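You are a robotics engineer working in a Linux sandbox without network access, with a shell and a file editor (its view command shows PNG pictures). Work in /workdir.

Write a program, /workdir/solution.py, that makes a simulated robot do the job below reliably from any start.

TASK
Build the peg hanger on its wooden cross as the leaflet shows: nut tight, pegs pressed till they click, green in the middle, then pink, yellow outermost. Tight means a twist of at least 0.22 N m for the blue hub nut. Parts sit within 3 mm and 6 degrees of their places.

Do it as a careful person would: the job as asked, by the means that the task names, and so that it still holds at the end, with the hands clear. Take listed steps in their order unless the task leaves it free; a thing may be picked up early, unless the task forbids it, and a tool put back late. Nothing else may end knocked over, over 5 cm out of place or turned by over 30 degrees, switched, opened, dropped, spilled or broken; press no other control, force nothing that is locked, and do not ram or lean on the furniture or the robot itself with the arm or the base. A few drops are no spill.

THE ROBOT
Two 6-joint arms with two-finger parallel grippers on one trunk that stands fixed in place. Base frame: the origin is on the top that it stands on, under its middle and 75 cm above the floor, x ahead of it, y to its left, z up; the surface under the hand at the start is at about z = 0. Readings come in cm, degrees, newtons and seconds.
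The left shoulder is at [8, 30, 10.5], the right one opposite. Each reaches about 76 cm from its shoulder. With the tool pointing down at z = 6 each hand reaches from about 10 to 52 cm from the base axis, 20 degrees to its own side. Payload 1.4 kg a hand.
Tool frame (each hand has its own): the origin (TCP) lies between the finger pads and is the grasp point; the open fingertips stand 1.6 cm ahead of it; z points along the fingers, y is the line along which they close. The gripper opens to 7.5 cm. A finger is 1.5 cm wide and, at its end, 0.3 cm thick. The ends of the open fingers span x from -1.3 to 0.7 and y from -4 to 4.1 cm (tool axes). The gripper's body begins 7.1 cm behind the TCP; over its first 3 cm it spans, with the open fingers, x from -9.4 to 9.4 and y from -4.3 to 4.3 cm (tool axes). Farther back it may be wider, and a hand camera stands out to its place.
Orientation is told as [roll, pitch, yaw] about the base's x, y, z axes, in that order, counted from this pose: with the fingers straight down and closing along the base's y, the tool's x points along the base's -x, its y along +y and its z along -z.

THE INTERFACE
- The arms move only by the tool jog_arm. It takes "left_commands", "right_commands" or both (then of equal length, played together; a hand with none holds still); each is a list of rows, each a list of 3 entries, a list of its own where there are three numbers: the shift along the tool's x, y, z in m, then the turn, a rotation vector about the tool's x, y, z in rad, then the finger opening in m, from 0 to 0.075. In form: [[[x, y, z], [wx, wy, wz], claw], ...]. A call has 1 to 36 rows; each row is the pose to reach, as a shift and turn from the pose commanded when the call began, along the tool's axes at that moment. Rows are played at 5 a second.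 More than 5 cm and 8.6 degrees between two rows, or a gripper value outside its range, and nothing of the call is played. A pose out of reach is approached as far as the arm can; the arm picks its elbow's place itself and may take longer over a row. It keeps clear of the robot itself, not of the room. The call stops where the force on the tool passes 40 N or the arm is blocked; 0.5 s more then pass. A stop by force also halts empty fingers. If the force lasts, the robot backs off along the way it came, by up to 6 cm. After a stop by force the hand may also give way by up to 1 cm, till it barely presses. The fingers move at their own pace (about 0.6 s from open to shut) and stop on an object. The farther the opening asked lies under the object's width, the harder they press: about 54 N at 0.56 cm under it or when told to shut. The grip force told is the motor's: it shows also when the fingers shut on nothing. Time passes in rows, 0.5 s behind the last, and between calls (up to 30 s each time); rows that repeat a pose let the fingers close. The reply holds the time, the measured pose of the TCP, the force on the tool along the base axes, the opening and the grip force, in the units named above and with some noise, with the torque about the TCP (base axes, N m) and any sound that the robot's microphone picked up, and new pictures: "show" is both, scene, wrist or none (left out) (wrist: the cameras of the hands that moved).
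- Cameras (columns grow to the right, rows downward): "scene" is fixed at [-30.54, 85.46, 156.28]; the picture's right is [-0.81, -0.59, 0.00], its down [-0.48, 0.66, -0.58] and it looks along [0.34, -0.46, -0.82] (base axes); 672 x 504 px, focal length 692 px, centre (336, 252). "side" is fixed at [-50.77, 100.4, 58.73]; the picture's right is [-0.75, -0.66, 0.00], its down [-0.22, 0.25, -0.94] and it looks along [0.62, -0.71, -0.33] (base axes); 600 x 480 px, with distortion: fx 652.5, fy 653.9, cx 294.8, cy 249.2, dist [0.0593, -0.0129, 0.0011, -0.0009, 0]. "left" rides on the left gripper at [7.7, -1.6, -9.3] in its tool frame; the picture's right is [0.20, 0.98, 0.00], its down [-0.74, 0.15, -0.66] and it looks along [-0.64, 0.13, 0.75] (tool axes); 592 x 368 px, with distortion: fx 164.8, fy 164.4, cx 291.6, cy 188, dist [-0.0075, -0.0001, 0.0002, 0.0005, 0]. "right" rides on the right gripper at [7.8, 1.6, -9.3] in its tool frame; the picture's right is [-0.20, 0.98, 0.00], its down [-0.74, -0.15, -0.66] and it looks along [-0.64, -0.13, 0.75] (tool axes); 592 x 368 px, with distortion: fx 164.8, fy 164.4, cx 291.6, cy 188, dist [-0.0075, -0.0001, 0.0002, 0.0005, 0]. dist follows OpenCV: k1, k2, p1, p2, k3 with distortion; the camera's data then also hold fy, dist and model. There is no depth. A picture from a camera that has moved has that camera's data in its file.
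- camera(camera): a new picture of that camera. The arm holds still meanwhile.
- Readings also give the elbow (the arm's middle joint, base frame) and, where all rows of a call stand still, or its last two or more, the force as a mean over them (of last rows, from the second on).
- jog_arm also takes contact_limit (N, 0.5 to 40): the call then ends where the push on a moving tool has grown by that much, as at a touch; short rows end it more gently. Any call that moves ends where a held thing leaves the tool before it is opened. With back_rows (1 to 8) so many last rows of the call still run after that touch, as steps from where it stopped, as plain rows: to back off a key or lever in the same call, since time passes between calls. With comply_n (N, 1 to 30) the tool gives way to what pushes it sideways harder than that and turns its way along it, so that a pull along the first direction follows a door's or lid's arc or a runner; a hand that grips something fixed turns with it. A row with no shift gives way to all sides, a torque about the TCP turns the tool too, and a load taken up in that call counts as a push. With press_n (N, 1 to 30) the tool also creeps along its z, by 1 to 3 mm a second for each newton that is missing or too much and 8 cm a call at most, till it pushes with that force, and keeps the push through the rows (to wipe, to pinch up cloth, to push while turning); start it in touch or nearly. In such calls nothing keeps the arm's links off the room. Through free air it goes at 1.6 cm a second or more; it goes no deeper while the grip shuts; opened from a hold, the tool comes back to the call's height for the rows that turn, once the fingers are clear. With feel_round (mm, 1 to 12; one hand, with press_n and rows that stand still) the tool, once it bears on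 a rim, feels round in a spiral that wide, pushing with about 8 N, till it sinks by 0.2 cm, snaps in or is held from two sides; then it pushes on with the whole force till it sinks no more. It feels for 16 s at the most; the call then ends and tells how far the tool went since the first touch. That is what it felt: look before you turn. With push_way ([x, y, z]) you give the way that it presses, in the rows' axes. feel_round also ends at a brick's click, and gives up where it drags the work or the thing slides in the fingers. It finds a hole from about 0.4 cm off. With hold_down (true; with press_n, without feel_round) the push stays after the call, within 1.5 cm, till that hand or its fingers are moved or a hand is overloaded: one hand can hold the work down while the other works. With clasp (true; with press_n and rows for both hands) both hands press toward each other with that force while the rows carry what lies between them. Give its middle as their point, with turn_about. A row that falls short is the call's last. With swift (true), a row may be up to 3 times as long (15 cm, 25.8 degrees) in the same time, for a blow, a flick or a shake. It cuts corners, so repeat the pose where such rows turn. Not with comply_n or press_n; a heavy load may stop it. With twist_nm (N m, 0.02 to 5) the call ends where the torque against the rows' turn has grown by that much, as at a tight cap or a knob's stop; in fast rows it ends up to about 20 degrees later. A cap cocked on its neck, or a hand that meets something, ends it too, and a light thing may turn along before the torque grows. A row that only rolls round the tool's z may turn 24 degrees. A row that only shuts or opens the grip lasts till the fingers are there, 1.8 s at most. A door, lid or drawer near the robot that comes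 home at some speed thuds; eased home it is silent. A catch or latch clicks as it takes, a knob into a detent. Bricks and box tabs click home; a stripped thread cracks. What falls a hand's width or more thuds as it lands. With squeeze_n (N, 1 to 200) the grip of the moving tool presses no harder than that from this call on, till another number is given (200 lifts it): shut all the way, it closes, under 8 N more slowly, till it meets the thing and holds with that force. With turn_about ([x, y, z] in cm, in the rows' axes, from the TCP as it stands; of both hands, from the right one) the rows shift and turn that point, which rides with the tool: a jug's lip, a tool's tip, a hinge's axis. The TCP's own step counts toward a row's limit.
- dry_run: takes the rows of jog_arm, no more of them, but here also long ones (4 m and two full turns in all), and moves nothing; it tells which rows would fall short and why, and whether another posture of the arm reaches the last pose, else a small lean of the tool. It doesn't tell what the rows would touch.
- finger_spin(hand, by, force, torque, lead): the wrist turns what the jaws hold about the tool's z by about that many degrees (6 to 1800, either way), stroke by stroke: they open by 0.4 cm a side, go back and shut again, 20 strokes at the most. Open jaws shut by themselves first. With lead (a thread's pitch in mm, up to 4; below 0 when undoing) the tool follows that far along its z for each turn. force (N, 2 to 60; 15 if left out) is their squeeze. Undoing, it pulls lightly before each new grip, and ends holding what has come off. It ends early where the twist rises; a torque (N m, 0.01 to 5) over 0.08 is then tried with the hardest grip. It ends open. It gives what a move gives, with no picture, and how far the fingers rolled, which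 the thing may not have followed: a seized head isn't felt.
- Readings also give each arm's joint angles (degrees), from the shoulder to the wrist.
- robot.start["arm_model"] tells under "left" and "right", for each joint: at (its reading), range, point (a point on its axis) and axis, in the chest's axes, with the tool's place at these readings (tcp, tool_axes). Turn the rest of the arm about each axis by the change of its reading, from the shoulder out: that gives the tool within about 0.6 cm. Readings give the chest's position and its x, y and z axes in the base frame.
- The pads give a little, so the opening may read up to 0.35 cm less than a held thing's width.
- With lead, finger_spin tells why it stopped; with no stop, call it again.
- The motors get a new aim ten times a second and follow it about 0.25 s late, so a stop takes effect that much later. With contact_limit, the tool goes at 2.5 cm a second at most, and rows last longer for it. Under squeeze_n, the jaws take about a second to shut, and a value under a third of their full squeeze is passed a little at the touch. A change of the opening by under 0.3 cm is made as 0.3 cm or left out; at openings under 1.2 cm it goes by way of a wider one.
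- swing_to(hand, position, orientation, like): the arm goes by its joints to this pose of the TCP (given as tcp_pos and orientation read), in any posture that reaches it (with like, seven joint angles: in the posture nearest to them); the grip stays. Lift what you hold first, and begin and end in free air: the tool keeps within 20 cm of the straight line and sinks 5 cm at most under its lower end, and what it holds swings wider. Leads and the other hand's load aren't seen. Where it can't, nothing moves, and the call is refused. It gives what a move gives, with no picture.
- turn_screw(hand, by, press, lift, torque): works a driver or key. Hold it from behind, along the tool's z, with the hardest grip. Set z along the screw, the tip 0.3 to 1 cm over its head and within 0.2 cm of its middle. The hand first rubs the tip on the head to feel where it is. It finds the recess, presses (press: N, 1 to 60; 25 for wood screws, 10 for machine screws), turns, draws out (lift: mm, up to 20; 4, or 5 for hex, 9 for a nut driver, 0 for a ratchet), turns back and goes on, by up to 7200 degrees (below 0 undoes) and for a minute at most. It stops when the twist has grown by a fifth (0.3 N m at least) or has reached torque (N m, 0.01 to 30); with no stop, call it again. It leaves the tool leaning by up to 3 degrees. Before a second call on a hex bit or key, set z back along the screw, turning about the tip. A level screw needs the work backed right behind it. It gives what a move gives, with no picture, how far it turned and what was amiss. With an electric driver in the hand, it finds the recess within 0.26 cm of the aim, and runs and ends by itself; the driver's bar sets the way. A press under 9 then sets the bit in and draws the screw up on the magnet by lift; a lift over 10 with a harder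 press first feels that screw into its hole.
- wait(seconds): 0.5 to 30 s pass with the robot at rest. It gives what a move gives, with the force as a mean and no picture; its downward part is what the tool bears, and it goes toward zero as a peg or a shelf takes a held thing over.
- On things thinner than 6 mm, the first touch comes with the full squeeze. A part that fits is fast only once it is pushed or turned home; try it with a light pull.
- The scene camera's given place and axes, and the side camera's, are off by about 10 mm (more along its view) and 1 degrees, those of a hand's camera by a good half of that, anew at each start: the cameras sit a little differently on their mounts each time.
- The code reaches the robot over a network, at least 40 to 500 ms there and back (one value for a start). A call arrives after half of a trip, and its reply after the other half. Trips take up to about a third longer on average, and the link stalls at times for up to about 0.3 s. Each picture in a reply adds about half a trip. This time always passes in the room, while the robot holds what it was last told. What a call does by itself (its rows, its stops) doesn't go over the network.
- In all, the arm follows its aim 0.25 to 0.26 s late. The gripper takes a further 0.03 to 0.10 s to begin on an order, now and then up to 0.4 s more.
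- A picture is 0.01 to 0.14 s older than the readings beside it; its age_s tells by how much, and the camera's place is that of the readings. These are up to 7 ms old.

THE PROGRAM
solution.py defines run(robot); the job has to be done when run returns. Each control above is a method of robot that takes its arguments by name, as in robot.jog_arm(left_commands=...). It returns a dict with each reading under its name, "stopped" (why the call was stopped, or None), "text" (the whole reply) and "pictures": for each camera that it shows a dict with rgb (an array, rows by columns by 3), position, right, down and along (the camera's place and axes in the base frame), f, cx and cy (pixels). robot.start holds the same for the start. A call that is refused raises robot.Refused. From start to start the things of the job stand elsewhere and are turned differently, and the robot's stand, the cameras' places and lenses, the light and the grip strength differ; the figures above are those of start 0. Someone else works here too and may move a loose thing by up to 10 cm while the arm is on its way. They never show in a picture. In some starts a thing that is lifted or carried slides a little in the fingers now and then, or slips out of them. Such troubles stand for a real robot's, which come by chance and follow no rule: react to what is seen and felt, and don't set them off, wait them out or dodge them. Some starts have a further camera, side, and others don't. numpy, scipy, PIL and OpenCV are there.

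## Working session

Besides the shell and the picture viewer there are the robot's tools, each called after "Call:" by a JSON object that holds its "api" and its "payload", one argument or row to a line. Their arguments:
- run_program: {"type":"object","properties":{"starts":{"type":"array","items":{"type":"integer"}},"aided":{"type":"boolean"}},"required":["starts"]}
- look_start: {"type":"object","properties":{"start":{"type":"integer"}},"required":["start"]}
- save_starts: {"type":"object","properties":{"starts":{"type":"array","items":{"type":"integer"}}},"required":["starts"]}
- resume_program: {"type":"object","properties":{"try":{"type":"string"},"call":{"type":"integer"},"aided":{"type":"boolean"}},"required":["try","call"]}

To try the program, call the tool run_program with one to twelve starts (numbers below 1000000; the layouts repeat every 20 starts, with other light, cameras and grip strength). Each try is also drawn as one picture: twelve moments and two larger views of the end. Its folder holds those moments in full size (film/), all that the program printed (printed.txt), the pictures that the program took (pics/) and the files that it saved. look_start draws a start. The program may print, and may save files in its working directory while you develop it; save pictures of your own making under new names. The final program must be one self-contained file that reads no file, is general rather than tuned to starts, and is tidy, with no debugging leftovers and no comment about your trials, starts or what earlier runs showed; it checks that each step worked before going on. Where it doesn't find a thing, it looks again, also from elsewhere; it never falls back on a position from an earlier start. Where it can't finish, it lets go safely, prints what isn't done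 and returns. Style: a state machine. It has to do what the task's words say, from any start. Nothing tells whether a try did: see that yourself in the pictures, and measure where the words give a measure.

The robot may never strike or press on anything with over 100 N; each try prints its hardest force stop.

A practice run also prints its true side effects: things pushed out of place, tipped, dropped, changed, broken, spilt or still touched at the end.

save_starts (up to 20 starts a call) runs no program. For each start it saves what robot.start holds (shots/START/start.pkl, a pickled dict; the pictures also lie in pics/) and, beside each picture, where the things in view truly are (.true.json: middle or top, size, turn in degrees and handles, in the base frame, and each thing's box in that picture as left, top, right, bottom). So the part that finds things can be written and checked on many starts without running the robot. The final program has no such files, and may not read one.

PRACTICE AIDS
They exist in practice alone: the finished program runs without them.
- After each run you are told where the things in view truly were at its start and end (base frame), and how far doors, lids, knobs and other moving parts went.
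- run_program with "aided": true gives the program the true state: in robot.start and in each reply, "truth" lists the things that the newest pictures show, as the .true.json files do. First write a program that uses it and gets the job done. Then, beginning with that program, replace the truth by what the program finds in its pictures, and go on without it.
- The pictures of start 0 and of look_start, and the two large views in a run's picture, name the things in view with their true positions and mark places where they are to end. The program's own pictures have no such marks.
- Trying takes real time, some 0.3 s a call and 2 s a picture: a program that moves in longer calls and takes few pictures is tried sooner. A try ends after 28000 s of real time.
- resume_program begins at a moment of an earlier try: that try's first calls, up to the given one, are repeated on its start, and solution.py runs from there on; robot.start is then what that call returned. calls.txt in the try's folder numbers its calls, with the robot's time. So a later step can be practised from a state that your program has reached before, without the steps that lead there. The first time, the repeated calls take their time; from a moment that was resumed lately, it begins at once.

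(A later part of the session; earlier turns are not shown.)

```bash
cd /workdir && cat dev/build.py dev/log.py dev/xlib.py dev/e4.py dev/mock.py dev/dv.py dev/lg.py
```

```text
"""build.py EXP [run call]: src + log + experiment -> solution.py"""
import sys,glob,pickle,base64
sys.path.insert(0,'/workdir/dev'); import lg
s=''
for f in sorted(glob.glob('/workdir/src/*.py')): s+=open(f).read().rstrip()+'\n\n\n'
st=None
if len(sys.argv)>2:
    n=int(sys.argv[3]); rd=None
    for name,kw,r in lg.load(int(sys.argv[2])):
        if r is not None and 'left_tcp_pos' in r: rd={k:v for k,v in r.items() if k!='pictures'}
        if name=='state' and kw[0]==n: st=base64.b64encode(pickle.dumps((*kw,rd))).decode(); break
    assert st
s+='_STATE=%r\n'%st+open('/workdir/dev/log.py').read()+open(sys.argv[1]).read().replace("exec(open('/workdir/dev/xlib.py').read())",open('/workdir/dev/xlib.py').read())
open('/workdir/solution.py','w').write(s); compile(s,'solution.py','exec')
class _Log:
    """development only: records every call and reply"""
    def __init__(s,robot):
        s._r=robot; s.start=robot.start; s.Refused=robot.Refused; s.n=0; s.cell=None; s.truth={}; s.fresh=[]
        import pickle; s._p=pickle; s._f=open('log.pkl','wb'); s._p.dump(('start',{},robot.start),s._f); s._t(robot.start)
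    def _t(s,r):
        if r.get('truth'): s.fresh=r['truth']
    def note(s,kind,data):
        s._p.dump((kind,data,None),s._f); s._f.flush()
    def __getattr__(s,name):
        f=getattr(s._r,name)
        def call(**kw):
            if s.cell is not None: s.note('state',(s.n,_dump(s.cell)))
            r=f(**kw); s.n+=1; s._t(r)
            s._p.dump((name,kw,r),s._f); s._f.flush()
            return r
        return call
def _dump(cell):
    ix=lambda p:None if p is None else cell.parts.index(p)
    return dict(parts=[{**vars(p),'kind':p.kind.colour} for p in cell.parts],
      hands=[{**{k:v for k,v in vars(h).items() if k not in('cell','shot')},'part':ix(h.part),'calibration':None if h.calibration is None else dict(vars(h.calibration))} for h in cell.hands])
def _restore(cell,st):
    K={WHITE:ARM_KIND,BLUE:NUT_KIND,**PEG_KINDS}; cell.parts=[]
    for d in st['parts']:
        p=Part(K[d['kind']],d['place']); vars(p).update({**d,'kind':K[d['kind']]}); cell.parts.append(p)
    cell.hands=[]
    for d in st['hands']:
        h=Hand.__new__(Hand); vars(h).update(d); h.cell=cell; h.shot=None; cell.hands.append(h)
        h.part=None if d['part'] is None else cell.parts[d['part']]
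        if d['calibration'] is not None:
            h.calibration=Calibration.__new__(Calibration); vars(h.calibration).update(d['calibration'])
def _note(cell,kind,hand,picture,fit):
    cell.robot.note('look',(cell.robot.n,hand.side,picture.pose,picture.balance,_dump(cell)))
    b=to_twist(hand.bias)
    print('   look',cell.robot.n,hand.side,'sup %.2f hits %d sur %.1f'%(fit.support,fit.hits,fit.surprise),fit.twist[:3].round(2),np.degrees(fit.twist[3:]).round(1),'' if picture.located else 'NOT LOCATED')
Cell.note=_note
np.set_printoptions(precision=2,suppress=True,linewidth=170)
def _cell(robot):
    robot=_Log(robot)
    if _STATE is None: cell=Cell(robot)
    else:
        import base64,pickle
        cell=Cell.__new__(Cell); cell.robot=robot; cell.readings=robot.start
        n,st,rd=pickle.loads(base64.b64decode(_STATE)); _restore(cell,st); robot.n=n
        if 'left_tcp_pos' not in robot.start: cell.readings=rd
    robot.cell=cell
    return cell
def tw(a):
    x=to_twist(a); return '%s %s'%(x[:3].round(2),np.degrees(x[3:]).round(1))
def boot(cell):
    pics=[Picture(cell.readings['pictures'][c]) for c in ('left','right','scene')]
    guess=board_guesses(pics)[0]
    for h in cell.hands: h.calibration=Calibration(inverse(guess)@h.shoulder,h.joints())
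    shots=[h.shot for h in cell.hands]
    for h in cell.hands: h.find_mount()
    for h in cell.hands:
        h.opening=1.3; h.travel(h.viewpoint(np.array([0,9. if h.side=='left' else -9.,8]),8,room=4),show=True)
        shot=h.shot; m=h.mount; print(h.find_mount(),tw(inverse(m)@h.mount)); h.shot=shot
        h.look(lost=True)
        h.opening=7.5; h.travel(h.viewpoint(np.array([0,25. if h.side=='left' else -25.,2]),12),show=True); h.look()
def from_truth(cell,truth,hub):
    for x in truth:
        if 'size' not in x: continue
        c=np.array(x['centre'])-hub; n=x['name']
        if 'arm' in n:
            R=rot(EZ,x['yaw']); p=Part(ARM_KIND,pose(c,R)@pose((-4.75,0,-1)))
        elif 'nut' in n: p=Part(NUT_KIND,pose(c-(0,0,1.5)))
        elif 'peg' in n and c[1]<-10: p=Part(PEG_KINDS[{'g':GREEN,'p':PINK,'y':YELLOW}[n[0]]],pose(c-(0,0,3.1),rot(EZ,x['yaw'])))
        else: continue
        if not any(q.kind is p.kind and gap(q.place,p.place)[0]<1 for q in cell.parts): cell.parts.append(p)
HUBXY=np.array([35,4,0])
def truth_of(cell,part,place):
    c=apply(place,{WHITE:(4.75,0,1),BLUE:(0,0,1.5)}.get(part.kind.colour,(0,0,3.1)))
    T=[x for x in cell.robot.fresh if part.kind.name.split()[0] in x['name'] and 'size' in x]
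    if not T: return 'no truth'
    x=min(T,key=lambda x:np.linalg.norm(x['centre']-HUBXY-c))
    return 'truth %s yaw %s tilt %s | est %s yaw %.1f tilt %.1f'%(x['centre']-HUBXY,x['yaw'],x['tilt'],c,heading(place[:,0]),angle(place[:3,2],EZ))
def st(h,tag,target=None):
    r=h.cell.readings
    print('  ',tag,h.cell.robot.n,'t',r['time'],'' if target is None else 'err %s ang %.1f'%(h.tool()[:3,3]-target[:3,3],gap(h.tool(),target)[1]),'F',h.reading('contact_force'),'M',h.reading('torque'),'w',h.reading('width'),h.reading('gripper_force'),(r['stopped'] or '')[:60],
      [l for l in r['text'].split('\n') if not l.startswith(('left_','right_','chest','time','left joints','right joints','stopped in'))])
def remeasure(cell,h,part,cm=0.5,deg=6):
    pic=h.look(); f=cell.measure(part,[pic],spread(cm,deg),reaches=(12,7,4,2.5)); print('   part sup %.2f hits %d'%(f.support,f.hits),tw(inverse(part.place)@f.place),truth_of(cell,part,f.place))
    if f.support>0.5: part.place=f.place
def inhand(cell,h,two=False):
    pic=h.look(); pics=[pic]+([cell.other(h).look()] if two else [])
    part=h.part; part.place=h.held()
    f=cell.measure(part,pics,spread((0.15,0.07 if two else 0.04,0.15),(0.5,1.5,0.5)),frame=pic.tool); print('   inhand%d sup %.2f hits %d'%(len(pics),f.support,f.hits),f.twist[:3],np.degrees(f.twist[3:]),truth_of(cell,part,f.place))
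    if f.support>0.5: h.grip=inverse(pic.tool)@f.place
def take(cell,h,part,seats,lift):
    cost,grasp,width,seat=cell.plans(h,part,seats,lift)[0]
    print('TAKE',part.kind.name,h.side,'cost %.1f'%cost,'grasp',grasp[:3,3],grasp[:3,2],'seat',seat[:3,3])
    h.opening=min(width+2.2,7.5)
    h.travel(shifted(part.place@grasp,part.kind.hover*EZ),show=True); remeasure(cell,h,part)
    cost,grasp,width,seat=cell.plans(h,part,[seat],lift)[0]
    T=part.place@grasp
    h.glide(shifted(T,0.6*part.kind.hover*EZ)); st(h,'over',shifted(T,0.6*part.kind.hover*EZ))
    h.glide(shifted(T,0.5*EZ),step=1.0,contact_limit=12); st(h,'near',shifted(T,0.5*EZ))
    h.glide(T,show=True,hold=1); st(h,'at',T); remeasure(cell,h,part,0.1,1.5)
    h.fingers(0); st(h,'shut',T)
    g=inverse(h.tool())@part.place
    ideal=inverse(grasp); x=to_twist(g@grasp); print('   grip offset',tw(g@grasp)); x[[1,3,5]]=0
    h.part,h.grip=part,from_twist(x)@ideal
    h.glide(shifted(h.tool(),1.5*EZ),step=0.5); st(h,'lift1')
    h.glide(shifted(T,part.kind.hover*EZ)); st(h,'lift2')
    return seat
def hover(cell,h,seat,lift,low):
    T=seat@inverse(h.grip)
    h.travel(shifted(T,lift*EZ),show=True); st(h,'hover',shifted(T,lift*EZ)); inhand(cell,h,True)
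    T=seat@inverse(h.grip)
    for z in ((lift+low)/2,low+0.15,low):
        h.glide(shifted(T,z*EZ),step=0.5,show=z==low); st(h,'down %.1f'%z,shifted(T,z*EZ))
    inhand(cell,h,True); print('      part',h.held()[:3,3]-seat[:3,3])
    return seat@inverse(h.grip)
def release(cell,h,seat,rise=3):
    part=h.part; part.place=h.held(); h.fingers(h.reading('width')+1.4); h.part=None; part.seat=seat; st(h,'open')
    up=shifted(h.tool(),rise*EZ)
    if leeway(h.calibration.joints(up))<0: h.play(np.linspace(h.joints(),h.joints()-np.eye(6)[1]*rise*1.4,5)[1:],show=True,hold=1)
    else: h.glide(up,show=True,hold=1)
    remeasure(cell,h,part,0.2,3)
ARM_SEATS=[q@pose((PIN_RADIUS,0,HUB_TOP)) for q in QUARTERS]

def watch(cell,h,spot):
    sg=1 if h.side=='right' else -1; C=[]
    for az in range(70,150,10):
      for d in (24,27,30,34):
        for el in (12,20,28):
          for off in (45,-45):
            for tilt in (0,15,30):
                cam=spot+d*rot(EZ,-sg*az)@rot(EY,-el)@EX
                Rm=rot(EZ,180-sg*az+off)@rot(EY,-tilt)@TOOL_DOWN
                C.append((d/4+abs(az-115)/20+el/10+tilt/20,pose(cam-Rm@h.mount[:3,3],Rm)))
    T=np.array([c[1] for c in sorted(C,key=lambda c:c[0])]); q=h.calibration.joints(T); ok=leeway(q)>5; T,q=T[ok],q[ok]
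    good=(h.clearance(q,cell.obstacles(),0)>2.5)&(np.linalg.norm((h.balls(q,0)[0]-spot)[...,:2],axis=2).min(1)>19)
    if gap(h.tool(),T[good.argmax()])[0]<3: return
    h.opening=0; h.travel(T[good.argmax()],show=True); print('watch',T[good.argmax()][:3,3],good.sum()); h.look()
exec(open('/workdir/dev/xlib.py').read())
def off(h,seat): return h.held()[:3,3]-seat[:3,3]
def run(robot):
    cell=_cell(robot); L,R=cell.hands
    from_truth(cell,robot.start['truth'],HUBXY)
    boot(cell)
    SP=np.array([0,0,10.]); watch(cell,R,SP)
    free=list(ARM_SEATS)
    for k in range(4):
        arms=[p for p in cell.parts if p.kind is ARM_KIND and p.seat is None]
        opts=[(pl[0][0],i) for i,p in enumerate(arms) for pl in [cell.plans(L,p,free[:1],2.5)] if pl]
        part=arms[min(opts)[1]]
        seat=take(cell,L,part,free[:1],2.5); free=free[1:]
        T=hover(cell,L,seat,2.5,1.25)
        if k==1: T=shifted(T,(0,0.25,0)); L.glide(shifted(T,1.2*EZ))
        L.glide(shifted(T,-0.2*EZ),step=0.2,contact_limit=6); st(L,'put',T); print('      part',off(L,seat))
        if off(L,seat)[2]>0.4:
            L.press(-EZ,6,feel_round=4); st(L,'feel'); print('      part',off(L,seat))
        inhand(cell,L,True)
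        release(cell,L,seat)
    nut=[p for p in cell.parts if p.kind is NUT_KIND][0]
    seat=take(cell,L,nut,[pose((0,0,9.5))],2.8)
    T=hover(cell,L,seat,2.8,1.5)
    L.glide(shifted(T,0.6*EZ),step=0.2,contact_limit=6,show=True); st(L,'put',T); inhand(cell,L,True); print('      part',off(L,seat))
    nut.place=L.held(); L.fingers(5.0); L.part=None
    ys=np.arange(-180,180,10); T=np.array([pose((0,0,12.7),rot(EZ,y)@TOOL_DOWN) for y in ys]); q=L.calibration.joints(T)
    k=np.argmin(np.abs(q[:,5]+70)); L.glide(shifted(L.tool(),0.5*EZ)); L.travel(T[k]); L.glide(T[k],show=True); st(L,'at',T[k]); remeasure(cell,L,nut,0.2,1); R.look()
    for i in range(7):
        r=cell.call('finger_spin',hand='left',by=360,force=25,torque=0.3,lead=3); st(L,'spin'); print(L.reading('joint angles'),L.tool()[:3,3],angle(L.tool()[:3,2],-EZ))
        L.opening=L.reading('width'); nut.place=pose((0,0,L.tool()[2,3]-2.2))
        remeasure(cell,L,nut,0.3,1); R.look()
        print([(x['centre'],x['yaw']) for x in cell.robot.fresh if 'hub' in x['name']])
        if r.get('fingers rolled',0)<200: break
    L.opening=5.5; L.fingers(5.5)
    pics=[]
    for roll,spot in ((0,(0,0,10)),(80,(0,0,10)),(-80,(0,0,10))):
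        L.travel(L.viewpoint(np.array(spot,float),8,roll),show=True); pics.append(L.look())
    pics.append(R.look())
    for p in cell.parts:
        if p.kind is ARM_KIND:
            f=cell.measure(p,pics,spread((0.15,0.15,0.02),(0.3,0.2,4)),place=p.seat,reaches=(14,8,4,2.5)); p.place=f.place; print('arm %.2f'%f.support,truth_of(cell,p,p.place))
    f=cell.measure(nut,pics,spread((0.15,0.15,0.3),0.3),place=pose((0,0,9.5))); nut.place=f.place; print('nut %.2f'%f.support,truth_of(cell,nut,nut.place))
    arms=[p for p in cell.parts if p.kind is ARM_KIND]
    jobs=[(GREEN,pose(apply(nut.place,(0,0,NUT_TOP)),rot(EZ,90)))]+[(c,a.place@pose((ARM_STUDS[c],0,BAR))) for c in (PINK,YELLOW) for a in arms]
    for n,(c,seat) in enumerate(jobs):
        opts=[(pl[0][0]+(h is L)*0.7,i,j) for j,h in enumerate(cell.hands) for i,p in enumerate(cell.parts) if p.kind.colour==c and p.seat is None for pl in [cell.plans(h,p,[seat],1.8)] if pl]
        if not opts: print('NO PLAN',c,seat[:3,3]); continue
        _,i,j=min(opts); h,part=cell.hands[j],cell.parts[i]; o=cell.other(h)
        if h is L: R.opening=0; R.travel(pose((-8,-48,16),rot(EZ,0)@rot(EY,-10)@TOOL_DOWN))
        else: watch(cell,L,SP)
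        seat=take(cell,h,part,[seat],1.8)
        if h is L: L.travel(shifted(seat@inverse(L.grip),1.8*EZ)); watch(cell,R,SP)
        T=hover(cell,h,seat,1.8,1.1)
        h.glide(shifted(T,-0.2*EZ),step=0.2,contact_limit=6); st(h,'put',T); inhand(cell,h,True); print('      part',off(h,seat))
        for force,opt in ((10,{}),(18,{}),(28,{}),(28,dict(feel_round=4))):
            h.press(-EZ,force,rows=6,**opt); st(h,'press %d %s'%(force,opt)); print('      part',off(h,seat))
            if 'click' in cell.readings['text']: break
        inhand(cell,h,True)
        release(cell,h,seat,rise=4.5)
"""kinematic stand-in for the robot: mock.py START (runs solution.py in /tmp/mock)"""
import sys,os,pickle,json,time
os.makedirs('/tmp/mock',exist_ok=True)
exec(compile(open('/workdir/solution.py').read(),'/workdir/solution.py','exec'))
HUB={0:(35,4),1:(30,9),2:(30,4),3:(35,9),4:(30,-1),5:(35,9),6:(30,-6),7:(35,-1),8:(35,4),9:(30,14),10:(35,4),11:(35,4),12:(35,14),13:(35,14),14:(30,4),15:(30,-6),16:(35,4),17:(35,4),18:(30,-1),19:(35,4)}
class Mock:
    class Refused(Exception): pass
    def __init__(s,k):
        s.start=pickle.load(open(f'/workdir/shots/{k}/start.pkl','rb')); s.hub=pose((*HUB[k],0)); s.t=0
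        seen={}
        for c in ['scene','left','right']:
            for x in json.load(open(f'/workdir/shots/{k}/pics/000_{c}.true.json'))['things']:
                if 'size' in x: seen[(x['name'],tuple(x['centre']))]=x
        s.start['truth']=list(seen.values()); s.parts=[]
        for x in seen.values():
            c=np.array(x['centre'])-s.hub[:3,3]; n=x['name']
            if 'arm' in n: s.parts.append([ARM,pose(c,rot(EZ,x['yaw']))@pose((-4.75,0,-1)),1.2,(4,0,.6)])
            elif 'nut' in n: s.parts.append([NUT,pose(c-(0,0,1.5)),3.4,(0,0,1)])
            elif 'peg' in n and c[1]<-10 and c[2]<5: s.parts.append([PEGS[{'g':GREEN,'p':PINK,'y':YELLOW}[n[0]]],pose(c-(0,0,3.1),rot(EZ,x['yaw'])),1.3,(0,0,4.5)])
        s.T={};s.w={};s.mount={};s.held={};s.sh={}
        for c in('left','right'):
            s.T[c]=pose(s.start[c+'_tcp_pos'],Rotation.from_euler('xyz',s.start[c+'_orientation'],degrees=True).as_matrix()@TOOL_DOWN); s.w[c]=7.5
            s.mount[c]=inverse(s.T[c])@Picture(s.start['pictures'][c]).told; s.held[c]=None; s.sh[c]=pose((6,30 if c=='left' else -30,10.5))
        for c in('left','right'): s.start['pictures'][c]=s.pic(c)
    def pic(s,c):
        d=dict(s.start['pictures'][c]); d['dist']=None; p=Picture(d); p.pose=inverse(s.hub)@s.T[c]@s.mount[c]
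        B=[(BOARD,pose()),(ROOM,pose())]+[tuple(q[:2]) for q in s.parts]+[(gripper_shape(s.w[h]),inverse(s.hub)@s.T[h]) for h in s.T]
        px=np.stack(np.meshgrid(np.arange(592.),np.arange(368.)),-1).reshape(-1,2)
        col=np.concatenate([p.render(B,px[i:i+20000])[1] for i in range(0,len(px),20000)])
        m=np.vstack([COLOUR_MEAN,[0.05,-0.07,4.45]]); rgb=np.exp(np.c_[m[:,0],0*m[:,0],m[:,1]]); rgb=rgb/rgb.mean(1,keepdims=True)*np.exp(m[:,2:])-6
        d['rgb']=cv2.GaussianBlur(rgb[col].reshape(368,592,3),None,0.7).clip(0,255).astype(np.uint8); return d
    def reply(s,show=(),text=''):
        r={k:v for k,v in s.start.items() if k not in('pictures','arm_model','truth')}; r.update(time=round(s.t,1),text=text,stopped=None,pictures={c:s.pic(c) for c in show})
        for c in s.T:
            r[c+'_tcp_pos']=s.T[c][:3,3].round(2).tolist(); r[c+'_orientation']=Rotation.from_matrix(s.T[c][:3,:3]@TOOL_DOWN).as_euler('xyz',degrees=True).round(1).tolist(); r[c+'_width']=s.w[c]; r[c+'_gripper_force']=54*(s.held[c] is not None)
        return r
    def camera(s,camera): return dict(stopped=None,text='',pictures={camera:s.pic(camera)})
    def jog_arm(s,show='none',**kw):
        moved=[]; text=''
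        for c in s.T:
            rows=kw.get(c+'_commands')
            if not rows: continue
            moved.append(c); T0=last=s.T[c]; assert len(rows)<=36
            for d,w,o in rows:
                T=T0@from_twist(np.r_[np.array(d)*100,w]); g=gap(last,T); last=T
                if g[0]>5 or g[1]>8.6: raise s.Refused(str(g))
                if leeway(joints_for(inverse(s.sh[c])@T))<-1: text='out of reach'; print('OUT OF REACH',joints_for(inverse(s.sh[c])@T)); break
                s.T[c]=T; s.t+=0.2; tool=inverse(s.hub)@T
                if s.held[c] is not None:
                    s.held[c][0][1]=tool@s.held[c][1]
                    if o*100>s.held[c][0][2]: s.held[c]=None
                elif o==0:
                    for q in s.parts:
                        if np.linalg.norm(apply(q[1],q[3])-apply(tool,(0,0,.8)))<2.5: s.held[c]=(q,inverse(tool)@q[1])
                s.w[c]=s.held[c][0][2] if s.held[c] else o*100
        s.t+=0.6
        return s.reply(moved if show=='wrist' else (),text)
if __name__=='__main__':
    os.chdir('/tmp/mock'); t=time.time(); m=Mock(int(sys.argv[1])); run(m); print('robot s',m.t,'real',time.time()-t)
import glob,sys,pickle,json
sys.path.insert(0,'/workdir/dev'); sys.path.insert(0,'/workdir')
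for _f in sorted(glob.glob('/workdir/src/*.py')):
    exec(compile(open(_f).read(),_f,'exec'))
import lg
np.set_printoptions(precision=2,suppress=True,linewidth=170)
def draw(pic,bodies,which=None,k=2,reach=0,gain=1.3,box=None):
    im=cv2.resize((pic.rgb[...,::-1]*gain).clip(0,255).astype(np.uint8),None,fx=k,fy=k,interpolation=cv2.INTER_CUBIC)
    for i in (range(len(bodies)) if which is None else which):
        ids,px,n,a,b=pic.outline(bodies,i,2)
        for p in px: cv2.circle(im,tuple(int(round(((v+.5)*k-.5)*8)) for v in p),5,(0,0,255),-1,cv2.LINE_AA,3)
        if reach:
            ids,px,n,w=pic.match(bodies,i,reach)
            for p in px[w>0]: cv2.circle(im,tuple(int(round(((v+.5)*k-.5)*8)) for v in p),6,(0,255,0),-1,cv2.LINE_AA,3)
    if box: im=im[int(box[1]*k):int(box[3]*k),int(box[0]*k):int(box[2]*k)]
    return np.ascontiguousarray(im[::-1,::-1]) if pic.size[1]==368 else im
def sheet(ims,cols,path='/workdir/v/a.png'):
    h=max(i.shape[0] for i in ims); w=max(i.shape[1] for i in ims)
    ims=[cv2.copyMakeBorder(i,0,h-i.shape[0],0,w-i.shape[1],0) for i in ims]
    while len(ims)%cols: ims.append(ims[0]*0)
    cv2.imwrite(path,np.vstack([np.hstack(ims[i:i+cols]) for i in range(0,len(ims),cols)]))
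def tool_read(rd,side):
    return pose(rd[side+'_tcp_pos'],Rotation.from_euler('xyz',rd[side+'_orientation'],degrees=True).as_matrix()@TOOL_DOWN)
_STATE=None
exec(open('/workdir/dev/log.py').read())
def looks(run):
    """{call: (cell, hand, picture)} of a logged run"""
    out={}; raw={}; rd=None; log=lg.load(run)
    for name,kw,r in log:
        if r is not None:
            if 'left_tcp_pos' in r: rd=r
            raw.update(r.get('pictures') or {}); truth=r.get('truth')
        elif name=='look':
            n,side,P,bal,st=kw; cell=Cell.__new__(Cell); cell.readings=rd; _restore(cell,st); cell.truth=truth
            h=cell.hands[side=='right']; p=Picture(raw[side],bal); p.pose=P; p.tool=h.tool(); p.hands=cell.grippers(); p.raw=raw[side]
            out[n if n not in out else n+0.5]=(cell,h,p)
    return out
def allbodies(cell): return cell.bodies()+[b for h in cell.hands for b in h.bodies(h.tool())]
import pickle,glob
def load(run):
    if isinstance(run,int): run=glob.glob('/workdir/runs/%03d_*'%run)[0]
    f=open(run+'/log.pkl','rb'); out=[]
    while True:
        try: out.append(pickle.load(f))
        except Exception: break
    return out
def shots(log,cams=('left','right')):
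    """(call index, cam, picture, last readings)"""
    out=[]; rd=None; n=-1
    for name,kw,r in log:
        if r is None: continue
        n+=1
        if 'left_tcp_pos' in r: rd=r
        for c,p in (r.get('pictures') or {}).items():
            if c in cams: out.append((n,c,p,rd))
    return out
```

View /workdir/start0/pics/000_scene.png

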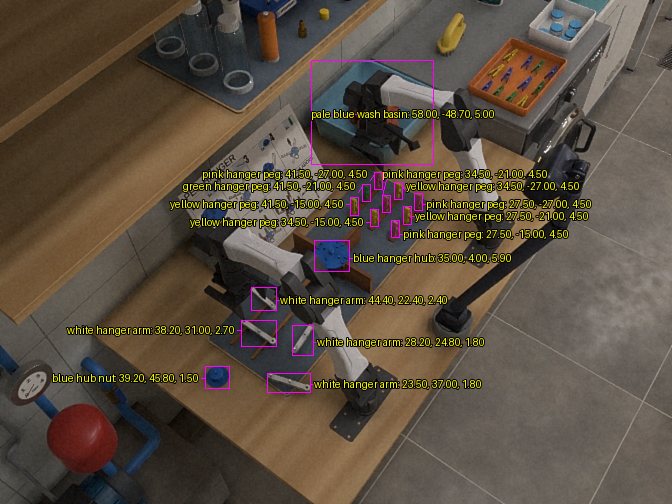

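```bash
cd /workdir && ls runs/007_start0 runs/007_start0/film | head -50 && cut -c1-260 runs/007_start0/printed.txt | head -150
```

```text
runs/007_start0:
calls.txt
film
film.png
log.pkl
pics
printed.txt
solution.py

runs/007_start0/film:
00_0s.png
01_28s.png
02_51s.png
03_70s.png
04_94s.png
05_119s.png
06_149s.png
07_219s.png
08_279s.png
09_332s.png
10_412s.png
11_502s.png
True [ 0.01  0.01 -0.01] [ 0.  -0.1 -0. ]
   look 1 left sup 0.93 hits 702 sur 2.8 [-2.91  3.09  0.66] [ 3.4 -0.4  4.2] 
   look 2 left sup 0.89 hits 471 sur 0.8 [-0.11 -0.01 -0.08] [-0.2 -0.1 -0.2] 
True [ 0.01  0.01 -0.01] [-0.  0.  0.]
   look 3 right sup 0.94 hits 611 sur 1.5 [-3.08 -1.49  0.66] [ 0.3 -0.5  4.1] 
   look 4 right sup 0.91 hits 613 sur 1.4 [ 0.21 -0.05  0.12] [0.3 0.3 0.2] 
watch [-13.47 -22.53   7.31] 60
   look 5 right sup 0.91 hits 417 sur 1.1 [ 0.19 -0.04  0.03] [-0.5  0.1  0. ] 
TAKE arm left cost 1.0 grasp [3.05 0.   1.75] [ 0.26  0.   -0.97] seat [2.4 0.  8.3]
   look 6 left sup 0.96 hits 377 sur 1.0 [-0.08  0.1  -0.03] [ 0.1 -0.1 -0.1] 
   part sup 0.99 hits 106 [-0.12  0.01  0.07] [ 0.7 -0.1 -0. ] truth [ 3.2 27.   2.7] yaw 0.0 tilt 0 | est [ 3.08 26.99  2.77] yaw -0.0 tilt 0.7
   over 7 t 26.8 err [-0.09 -0.    0.01] ang 0.4 F [1.2, -0.3, 0.5] M [-0.02, 0.07, 0.01] w 3.38 0.0  []
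   near 8 t 28.2 err [0.1  0.04 0.14] ang 0.6 F [0.9, -0.3, 0.9] M [0.02, 0.02, 0.0] w 3.38 0.0  []
   at 9 t 29.3 err [-0.01  0.04 -0.  ] ang 0.5 F [-0.7, 0.2, 0.8] M [0.01, -0.01, 0.03] w 3.38 0.0  []
   look 9 left sup 0.97 hits 342 sur 0.6 [ 0.02 -0.02  0.02] [-0.   0.1  0.1] 
   part sup 0.88 hits 99 [-0.02 -0.03 -0.01] [-0.6  0.3  0. ] truth [ 3.2 27.   2.7] yaw 0.0 tilt 0 | est [ 3.06 26.98  2.73] yaw 0.0 tilt 0.3
   shut 10 t 30.8 err [-0.    0.12  0.01] ang 0.5 F [-0.1, -0.3, 1.2] M [-0.02, -0.01, -0.03] w 1.11 54.0  []
   grip offset [ 0.02 -0.13  0.03] [ 0.7  0.8 -0.3]
   lift1 11 t 32.2  F [-0.1, -0.1, -2.6] M [-0.03, -0.07, -0.02] w 1.11 54.7  []
   lift2 12 t 33.3  F [-0.8, 0.3, -1.1] M [-0.01, -0.05, 0.0] w 1.11 53.5  []
   hover 13 t 36.5 err [0.13 0.12 0.38] ang 0.5 F [-1.2, 1.7, -1.5] M [-0.01, 0.0, -0.03] w 1.08 54.3  []
   look 13 left sup 0.94 hits 575 sur 1.1 [ 0.03 -0.04 -0.07] [-0.  -0.4  0.1] 
   look 14 right sup 0.93 hits 428 sur 0.4 [ 0.   -0.   -0.01] [-0.1 -0.  -0.1] 
   inhand2 sup 0.46 hits 80 [-0.06  0.02  0.09] [0.17 0.3  0.34] truth [ 7.4  0.2 12. ] yaw 0.0 tilt 1 | est [ 7.4   0.16 12.03] yaw -0.2 tilt 0.4
   down 1.9 15 t 38.6 err [ 0.02  0.01 -0.02] ang 0.3 F [0.9, -0.7, 0.3] M [0.02, 0.06, -0.02] w 1.08 54.0  []
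   down 1.4 16 t 39.6 err [ 0.04  0.05 -0.06] ang 0.4 F [2.8, -1.3, 1.9] M [0.01, 0.07, -0.03] w 1.08 53.9  []
   down 1.2 17 t 40.5 err [ 0.02 -0.01 -0.13] ang 0.3 F [1.1, -0.7, 1.1] M [-0.01, 0.01, 0.01] w 1.08 53.9  []
   look 17 left sup 0.96 hits 597 sur 0.9 [-0.01 -0.   -0.04] [ 0.  -0.2  0.1] 
   look 18 right sup 0.93 hits 424 sur 0.2 [ 0.    0.01 -0.  ] [-0.  -0.  -0.1] 
   inhand2 sup 0.64 hits 109 [-0.07  0.02  0.1 ] [0.06 1.18 0.1 ] truth [ 7.3  0.  10.3] yaw -1.0 tilt 1 | est [ 7.23  0.01 10.26] yaw -0.2 tilt 1.4
      part [0.06 0.03 1.08]
   put 19 t 43.9 err [-0.04 -0.   -0.  ] ang 0.3 F [2.0, -0.3, 1.6] M [0.03, 0.08, -0.07] w 1.08 54.1  []
      part [-0.03  0.01 -0.  ]
   look 20 left sup 0.94 hits 547 sur 0.2 [ 0.   -0.01 -0.  ] [-0.  0. -0.] 
   look 21 right sup 0.95 hits 406 sur 0.3 [ 0.   -0.01 -0.01] [-0.  -0.  -0.1] 
   inhand2 sup 0.67 hits 103 [-0.01  0.01 -0.02] [ 0.05 -1.01  0.17] truth [7.2 0.  9.3] yaw -1.0 tilt 1 | est [7.14 0.   9.38] yaw -0.5 tilt 1.1
   open 22 t 46.1  F [0.8, -1.2, 1.1] M [-0.01, 0.0, -0.01] w 2.48 0.2  []
   look 23 left sup 0.94 hits 599 sur 0.3 [-0.01 -0.01  0.01] [-0.  0.  0.] 
   part sup 0.74 hits 64 [0.05 0.02 0.08] [ 2.2 -5.5 -1.5] truth [7.2 0.  9.3] yaw -1.0 tilt 0 | est [ 7.06 -0.14  9.9 ] yaw -2.1 tilt 6.9
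TAKE arm left cost 0.6 grasp [ 3.45 -0.    1.8 ] [ 0.  0. -1.] seat [0.  2.4 8.3]
   look 24 left sup 0.88 hits 392 sur 0.9 [0.   0.05 0.03] [ 0.   0.1 -0.1] 
   part sup 1.00 hits 135 [ 0.16 -0.02 -0.59] [ 1.3 -7.   0.2] truth [ 9.4 18.4  2.4] yaw 170.0 tilt 8 | est [ 9.4  18.43  2.38] yaw 170.1 tilt 7.1
   over 25 t 52.7 err [-0.12 -0.08  0.26] ang 0.3 F [0.4, 0.4, 0.4] M [0.05, 0.01, 0.01] w 3.4 0.0  []
   near 26 t 54.2 err [ 0.02  0.02 -0.09] ang 0.3 F [-0.5, -0.2, 0.2] M [0.03, 0.02, -0.02] w 3.4 0.0  []
   at 27 t 55.4 err [ 0.02  0.06 -0.09] ang 0.2 F [0.2, 0.4, -0.5] M [-0.01, 0.02, 0.03] w 3.4 0.1  []
   look 27 left sup 0.84 hits 298 sur 1.3 [ 0.02  0.07 -0.07] [-0.1  0.1 -0.2] 
   part sup 0.99 hits 137 [ 0.02 -0.01 -0.05] [-0.1 -0.6  0.1] truth [ 9.4 18.4  2.4] yaw 170.0 tilt 8 | est [ 9.39 18.43  2.38] yaw 170.2 tilt 7.7
   shut 28 t 57.3 err [ 0.01 -0.02 -0.17] ang 0.1 F [-0.6, -0.1, 0.6] M [-0.01, 0.0, -0.01] w 1.11 53.9  []
   grip offset [ 0.02  0.01 -0.16] [-0.1  0.6  0. ]
   lift1 29 t 58.9  F [-4.5, -0.3, -0.6] M [-0.02, -0.06, -0.03] w 1.11 54.2  []
   lift2 30 t 60.0  F [-2.3, 0.3, -1.1] M [0.0, -0.06, -0.03] w 1.11 54.4  []
   hover 31 t 64.2 err [0.06 0.11 0.49] ang 0.8 F [-1.7, -0.1, -0.5] M [-0.02, -0.02, 0.01] w 1.11 54.1  []
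   look 31 left sup 0.89 hits 336 sur 1.1 [-0.03 -0.05  0.05] [ 0.1 -0.2  0.1] 
   look 32 right sup 0.90 hits 399 sur 0.2 [ 0.01 -0.   -0.  ] [ 0. -0. -0.] 
   inhand2 sup 0.87 hits 117 [-0.01  0.02  0.04] [ 0.18  1.5  -0.1 ] truth [ 0.1  7.2 12.3] yaw 90.0 tilt 2 | est [ 0.12  7.31 12.33] yaw 90.5 tilt 1.6
   down 1.9 33 t 66.6 err [ 0.01 -0.08 -0.21] ang 0.7 F [0.4, -0.7, 0.5] M [0.03, -0.05, -0.01] w 1.11 53.5  []
   down 1.4 34 t 67.5 err [-0.07  0.02 -0.23] ang 0.6 F [1.6, -2.2, 1.8] M [0.08, 0.05, 0.01] w 1.11 54.1  []
   down 1.2 35 t 68.4 err [-0.08  0.04 -0.04] ang 0.1 F [-0.9, 1.1, -0.8] M [0.03, 0.0, -0.02] w 1.11 54.6  []
   look 35 left sup 0.85 hits 318 sur 1.4 [ 0.13  0.04 -0.01] [-0.  -0.1 -0. ] 
   look 36 right sup 0.91 hits 402 sur 0.1 [-0. -0.  0.] [ 0. -0. -0.] 
   inhand2 sup 0.82 hits 94 [ 0.   -0.04 -0.06] [0.21 0.55 0.21] truth [-0.1  7.  10.5] yaw 89.0 tilt 1 | est [-0.17  7.07 10.55] yaw 89.6 tilt 0.6
      part [-0.21 -0.06  1.2 ]
   put 38 t 72.7 err [-0.09 -0.08  0.22] ang 0.5 F [-1.1, 0.5, 1.9] M [0.15, 0.04, 0.03] w 1.11 53.7  []
      part [-0.09  0.16  0.24]
   look 39 left sup 0.86 hits 325 sur 0.5 [ 0.01 -0.02  0.03] [0.  0.  0.1] 
   look 40 right sup 0.92 hits 401 sur 0.1 [-0. -0.  0.] [ 0. -0. -0.] 
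   inhand2 sup 0.84 hits 95 [ 0.01 -0.01 -0.08] [ 0.11 -0.58  0.14] truth [0.  7.3 9.4] yaw 90.0 tilt 2 | est [-0.06  7.39  9.6 ] yaw 89.8 tilt 1.0
   open 41 t 75.0  F [2.0, -1.6, 0.4] M [0.03, 0.04, -0.03] w 2.51 0.1  []
   look 42 left sup 0.89 hits 342 sur 0.9 [-0.04 -0.05  0.03] [ 0.  -0.1  0.1] 
   part sup 1.00 hits 127 [ 0.04 -0.   -0.23] [ 1.8 -2.1  0.2] truth [0.  7.2 9.3] yaw 90.0 tilt 0 | est [-0.04  7.39  9.55] yaw 90.0 tilt 1.9
TAKE arm left cost 1.7 grasp [ 3.84 -0.    1.91] [-0.34  0.   -0.94] seat [-2.4  0.   8.3]
   look 43 left sup 0.93 hits 366 sur 0.8 [-0.03 -0.02  0.02] [-0.1  0.   0. ] 
   part sup 0.91 hits 117 [0.06 0.01 0.02] [ 2.1  0.8 -0.2] truth [-6.8 20.8  1.8] yaw 97.0 tilt 0 | est [-6.77 20.88  1.75] yaw 96.8 tilt 2.3
   over 44 t 82.0 err [ 0.01 -0.11 -0.12] ang 0.6 F [-0.1, -1.0, 0.2] M [0.0, 0.05, 0.03] w 3.4 0.1  []
   near 45 t 83.3 err [-0.04  0.06  0.01] ang 0.3 F [-0.5, 0.8, 0.7] M [-0.05, 0.02, 0.01] w 3.4 0.0  []
   at 46 t 84.4 err [ 0.07 -0.03  0.06] ang 0.3 F [-0.1, 1.3, 2.7] M [-0.02, -0.08, 0.0] w 3.4 0.1  []
   look 46 left sup 0.96 hits 325 sur 1.1 [-0.02 -0.02  0.01] [-0.2  0.   0.2] 
   part sup 0.80 hits 97 [0.   0.01 0.01] [-0.1 -0.1  0.1] truth [-6.8 20.8  1.8] yaw 97.0 tilt 0 | est [-6.78 20.87  1.77] yaw 96.8 tilt 2.2
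   shut 47 t 85.9 err [ 0.39 -0.01  0.03] ang 0.6 F [0.1, 0.0, 2.0] M [0.05, -0.01, 0.02] w 1.11 53.9  []
   grip offset [ 0.06 -0.4   0.01] [0.5 0.1 0.1]
   lift1 48 t 87.2  F [0.5, -0.1, -0.8] M [0.0, -0.02, 0.03] w 1.11 53.7  []
   lift2 49 t 88.3  F [1.2, 1.2, -1.6] M [-0.02, -0.03, -0.03] w 1.11 53.8  []
   hover 50 t 93.6 err [0.03 0.12 0.37] ang 0.7 F [-0.6, 0.4, -1.5] M [-0.02, 0.02, -0.01] w 1.08 54.1  []
   look 50 left sup 0.96 hits 645 sur 0.9 [ 0.01  0.03 -0.03] [ 0.1  0.1 -0. ] 
   look 51 right sup 0.92 hits 405 sur 0.3 [ 0.01  0.   -0.  ] [ 0. -0. -0.] 
   inhand2 sup 0.88 hits 82 [-0.04  0.04 -0.03] [ 0.03 -0.13  0.42] truth [-7.   0.1 12.2] yaw 180.0 tilt 0 | est [-7.05  0.12 12.18] yaw 179.5 tilt 0.9
   down 1.9 52 t 95.9 err [-0.02  0.    0.15] ang 0.2 F [1.3, -1.6, 0.8] M [0.03, 0.05, 0.01] w 1.08 53.8  []
   down 1.4 53 t 97.0 err [ 0.01 -0.05  0.02] ang 0.2 F [0.5, -0.2, 1.5] M [0.03, 0.04, 0.0] w 1.08 53.5  []
   down 1.2 54 t 98.0 err [ 0.01 -0.03 -0.01] ang 0.2 F [0.3, -0.7, 0.7] M [0.05, 0.01, 0.0] w 1.08 53.4  []
   look 54 left sup 0.96 hits 675 sur 0.9 [-0.    0.02 -0.04] [ 0.1  0.1 -0.1] 
   look 55 right sup 0.91 hits 402 sur 0.3 [0.01 0.01 0.  ] [ 0. -0.  0.] 
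   inhand2 sup 0.99 hits 87 [ 0.02 -0.02 -0.04] [0.12 0.32 0.04] truth [-7.1 -0.1 10.6] yaw -180.0 tilt 1 | est [-7.17 -0.05 10.56] yaw 179.9 tilt 0.5
      part [-0.03 -0.05  1.22]
   put 56 t 101.5 err [ 0.03 -0.03 -0.  ] ang 0.2 F [1.5, -1.7, 2.9] M [0.0, -0.11, -0.02] w 1.08 54.2  []
      part [ 0.02 -0.04 -0.02]
   look 57 left sup 0.95 hits 655 sur 1.1 [-0.03  0.03 -0.06] [ 0.   0.1 -0.1] 
   look 58 right sup 0.92 hits 406 sur 0.4 [0.01 0.   0.  ] [ 0.  0. -0.] 
   inhand2 sup 0.92 hits 83 [ 0.02 -0.01 -0.06] [ 0.01  0.19 -0.09] truth [-7.1 -0.1  9.3] yaw -180.0 tilt 1 | est [-7.19 -0.06  9.31] yaw -179.9 tilt 0.4
   open 59 t 104.0  F [0.6, -0.1, 0.4] M [0.0, 0.0, 0.01] w 2.48 0.0  []
   look 60 left sup 0.95 hits 628 sur 0.9 [-0.03  0.05 -0.04] [ 0.  0. -0.] 
   part sup 1.00 hits 103 [-0.04  0.01  0.02] [ 0.7  0.7 -0.1] truth [-7.1 -0.1  9.3] yaw -180.0 tilt 0 | est [-7.16 -0.05  9.28] yaw 180.0 tilt 0.9
TAKE arm left cost 3.6 grasp [5.65 0.   1.95] [ 0.26  0.   -0.97] seat [-0.  -2.4  8.3]
   look 61 left sup 0.98 hits 376 sur 1.8 [ 0.11 -0.08 -0.04] [-0.1 -0.1 -0.2] 
   part sup 0.99 hits 133 [ 0.13 -0.02  0.01] [2.  0.4 0. ] truth [-11.5  33.    1.8] yaw 17.0 tilt 0 | est [-11.35  32.99   1.78] yaw 17.0 tilt 2.0
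   over 62 t 113.4 err [0.12 0.03 0.16] ang 0.4 F [-0.7, -0.5, 0.1] M [-0.02, 0.02, -0.03] w 3.4 0.2  []
   near 63 t 114.8 err [ 0.01 -0.06 -0.12] ang 0.3 F [0.4, 0.6, 0.2] M [0.04, 0.0, 0.0] w 3.4 0.1  []
   at 64 t 115.9 err [-0.08 -0.07  0.01] ang 0.4 F [-0.8, 0.8, 0.7] M [0.0, 0.02, -0.01] w 3.4 0.1  []
   look 64 left sup 0.92 hits 269 sur 1.5 [ 0.1  -0.02 -0.04] [ 0.  -0.1  0.1] 
   part sup 0.94 hits 132 [ 0.02 -0.01 -0.  ] [0.5 0.2 0.3] truth [-11.5  33.    1.8] yaw 17.0 tilt 0 | est [-11.33  33.     1.76] yaw 17.3 tilt 2.6
   shut 65 t 117.4 err [ 0.   -0.03 -0.04] ang 0.4 F [-0.6, -0.2, -0.3] M [-0.02, -0.03, 0.01] w 1.11 53.7  []
   grip offset [-0.03  0.03 -0.  ] [-0.5 -0.1  0.1]
   lift1 66 t 118.8  F [0.7, 0.3, -1.0] M [0.03, 0.01, 0.02] w 1.11 54.0  []
   lift2 67 t 119.9  F [1.5, -0.4, -1.1] M [0.01, -0.04, 0.04] w 1.11 54.2  []
   hover 68 t 124.8 err [0.08 0.03 0.45] ang 1.1 F [0.4, 0.8, -0.4] M [0.02, 0.0, 0.04] w 1.11 54.0  []
   look 68 left sup 0.84 hits 244 sur 1.4 [ 0.01 -0.1   0.03] [0.2 0.  0.1] 
   look 69 right sup 0.93 hits 405 sur 0.3 [ 0.01 -0.   -0.01] [ 0.  0. -0.] 
   inhand2 sup 0.81 hits 136 [-0.01  0.    0.01] [ 0.42 -0.34  0.31] truth [ 0.2 -7.2 12.2] yaw -90.0 tilt 1 | est [ 0.2  -7.16 12.26] yaw -90.3 tilt 1.0
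   down 1.9 70 t 127.0 err [-0.1   0.07 -0.27] ang 0.5 F [-2.0, 1.9, -1.2] M [-0.02, -0.07, 0.04] w 1.11 53.5  []
   down 1.4 71 t 127.9 err [-0.07 -0.05  0.19] ang 0.3 F [3.5, -3.4, 2.0] M [0.03, 0.03, -0.02] w 1.11 54.0  []
   down 1.2 72 t 128.8 err [ 0.05 -0.02 -0.39] ang 0.3 F [0.7, 0.1, 0.1] M [0.0, 0.01, -0.05] w 1.11 53.5  []
   look 72 left sup 0.81 hits 235 sur 0.8 [ 0.05 -0.02 -0.02] [-0.  -0.1  0. ] 
   look 73 right sup 0.91 hits 394 sur 0.4 [ 0.03  0.   -0.01] [ 0.  0. -0.] 
   inhand2 sup 0.82 hits 155 [-0.07 -0.    0.03] [ 0.48 -0.33  0.17] truth [ 0.1 -7.2 10.1] yaw -90.0 tilt 1 | est [ 0.01 -7.3  10.13] yaw -90.3 tilt 0.6
      part [ 0.03 -0.15  0.84]
   put 74 t 131.8 err [-0.06 -0.09 -0.01] ang 0.1 F [1.5, -1.1, 1.7] M [0.09, 0.0, 0.01] w 1.11 54.0  []
      part [-0.06 -0.09 -0.02]
   look 75 left sup 0.83 hits 232 sur 1.1 [-0.01 -0.07 -0.01] [0.  0.  0.2] 
   look 76 right sup 0.92 hits 395 sur 0.2 [ 0.01 -0.    0.  ] [0. 0. 0.] 
   inhand2 sup 0.79 hits 145 [ 0.    0.01 -0.  ] [ 0.16 -0.14  0.15] truth [ 0.  -7.1  9.3] yaw -90.0 tilt 1 | est [ 0.01 -7.19  9.28] yaw -90.0 tilt 0.3
   open 77 t 134.1  F [1.1, -1.4, 0.7] M [0.05, 0.02, -0.01] w 2.51 0.0  []
   look 78 left sup 0.85 hits 247 sur 0.7 [ 0.02 -0.    0.01] [0.  0.1 0.1] 
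   part sup 0.86 hits 122 [-0.04 -0.01 -0.02] [-1.4 -0.4 -0.1] truth [ 0.  -7.1  9.3] yaw -90.0 tilt 0 | est [ 0.01 -7.14  9.29] yaw -90.2 tilt 1.7
TAKE nut left cost 1.4 grasp [-0.05 -0.29  2.27] [ 0.03  0.17 -0.98] seat [0.  0.  9.5]
   look 80 left sup 1.00 hits 134 sur 1.9 [-0.13 -0.08 -0.  ] [ 0.1 -0.1 -0.3] 
   part sup 1.00 hits 64 [ 0.03  0.03 -0.07] [ 4.5  0.  -0.5] truth [ 4.2 41.8  1.5] yaw -36.0 tilt 0 | est [ 4.23 41.72  1.42] yaw -0.5 tilt 4.5
   over 81 t 144.9 err [-0.05  0.16 -0.11] ang 0.4 F [3.2, 1.6, -0.1] M [-0.1, 0.01, -0.03] w 5.59 0.0  []
   near 82 t 146.2 err [-0.01  0.    0.23] ang 0.4 F [1.4, 1.9, 1.6] M [-0.01, 0.04, -0.01] w 5.59 0.2  []
   at 83 t 147.5 err [-0.05  0.03  0.05] ang 0.1 F [-0.2, -0.1, 1.5] M [0.01, -0.01, 0.02] w 5.59 0.0  []
   look 83 left sup 1.00 hits 127 sur 1.1 [ 0.01 -0.09 -0.  ] [ 0.1 -0.  -0. ] 
   part sup 0.95 hits 54 [ 0.01  0.   -0.02] [ 0.8  0.2 -0.1] truth [ 4.2 41.8  1.5] yaw -36.0 tilt 0 | est [ 4.24 41.7   1.4 ] yaw -0.6 tilt 5.3
   shut 84 t 149.1 err [0.11 0.15 0.05] ang 0.6 F [-0.3, -0.2, 0.5] M [0.0, 0.0, 0.03] w 3.27 53.9  []
   grip offset [0.21 0.06 0.03] [-0.7 -0.4  0.4]
   lift1 85 t 150.7  F [0.5, 1.0, -1.4] M [0.02, -0.02, 0.0] w 3.27 54.3  []
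   lift2 86 t 152.1  F [4.1, 1.6, -1.1] M [-0.05, 0.03, 0.07] w 3.27 54.1  []
   hover 87 t 157.4 err [ 0.18 -0.02  0.05] ang 0.6 F [-1.7, 1.4, -1.1] M [0.0, -0.02, 0.01] w 3.27 53.5  []
   look 87 left sup 0.93 hits 517 sur 1.0 [-0.05 -0.06  0.02] [0. 0. 0.] 
   look 88 right sup 0.92 hits 402 sur 0.3 [-0.   -0.   -0.01] [0. 0. 0.] 
   inhand2 sup 0.72 hits 83 [-0.18  0.02 -0.04] [ 0.21  3.45 -0.03] truth [ 0.3  0.  13.9] yaw -153.0 tilt 5 | est [ 0.29  0.01 13.92] yaw -119.8 tilt 3.2
   down 2.1 89 t 159.5 err [-0.01 -0.02 -0.18] ang 0.4 F [2.0, -1.3, 1.2] M [0.01, 0.02, 0.01] w 3.27 53.4  []
   down 1.6 90 t 160.4 err [0.02 0.07 0.01] ang 0.2 F [3.6, -3.4, 1.4] M [0.02, 0.07, -0.02] w 3.27 54.3  []
```

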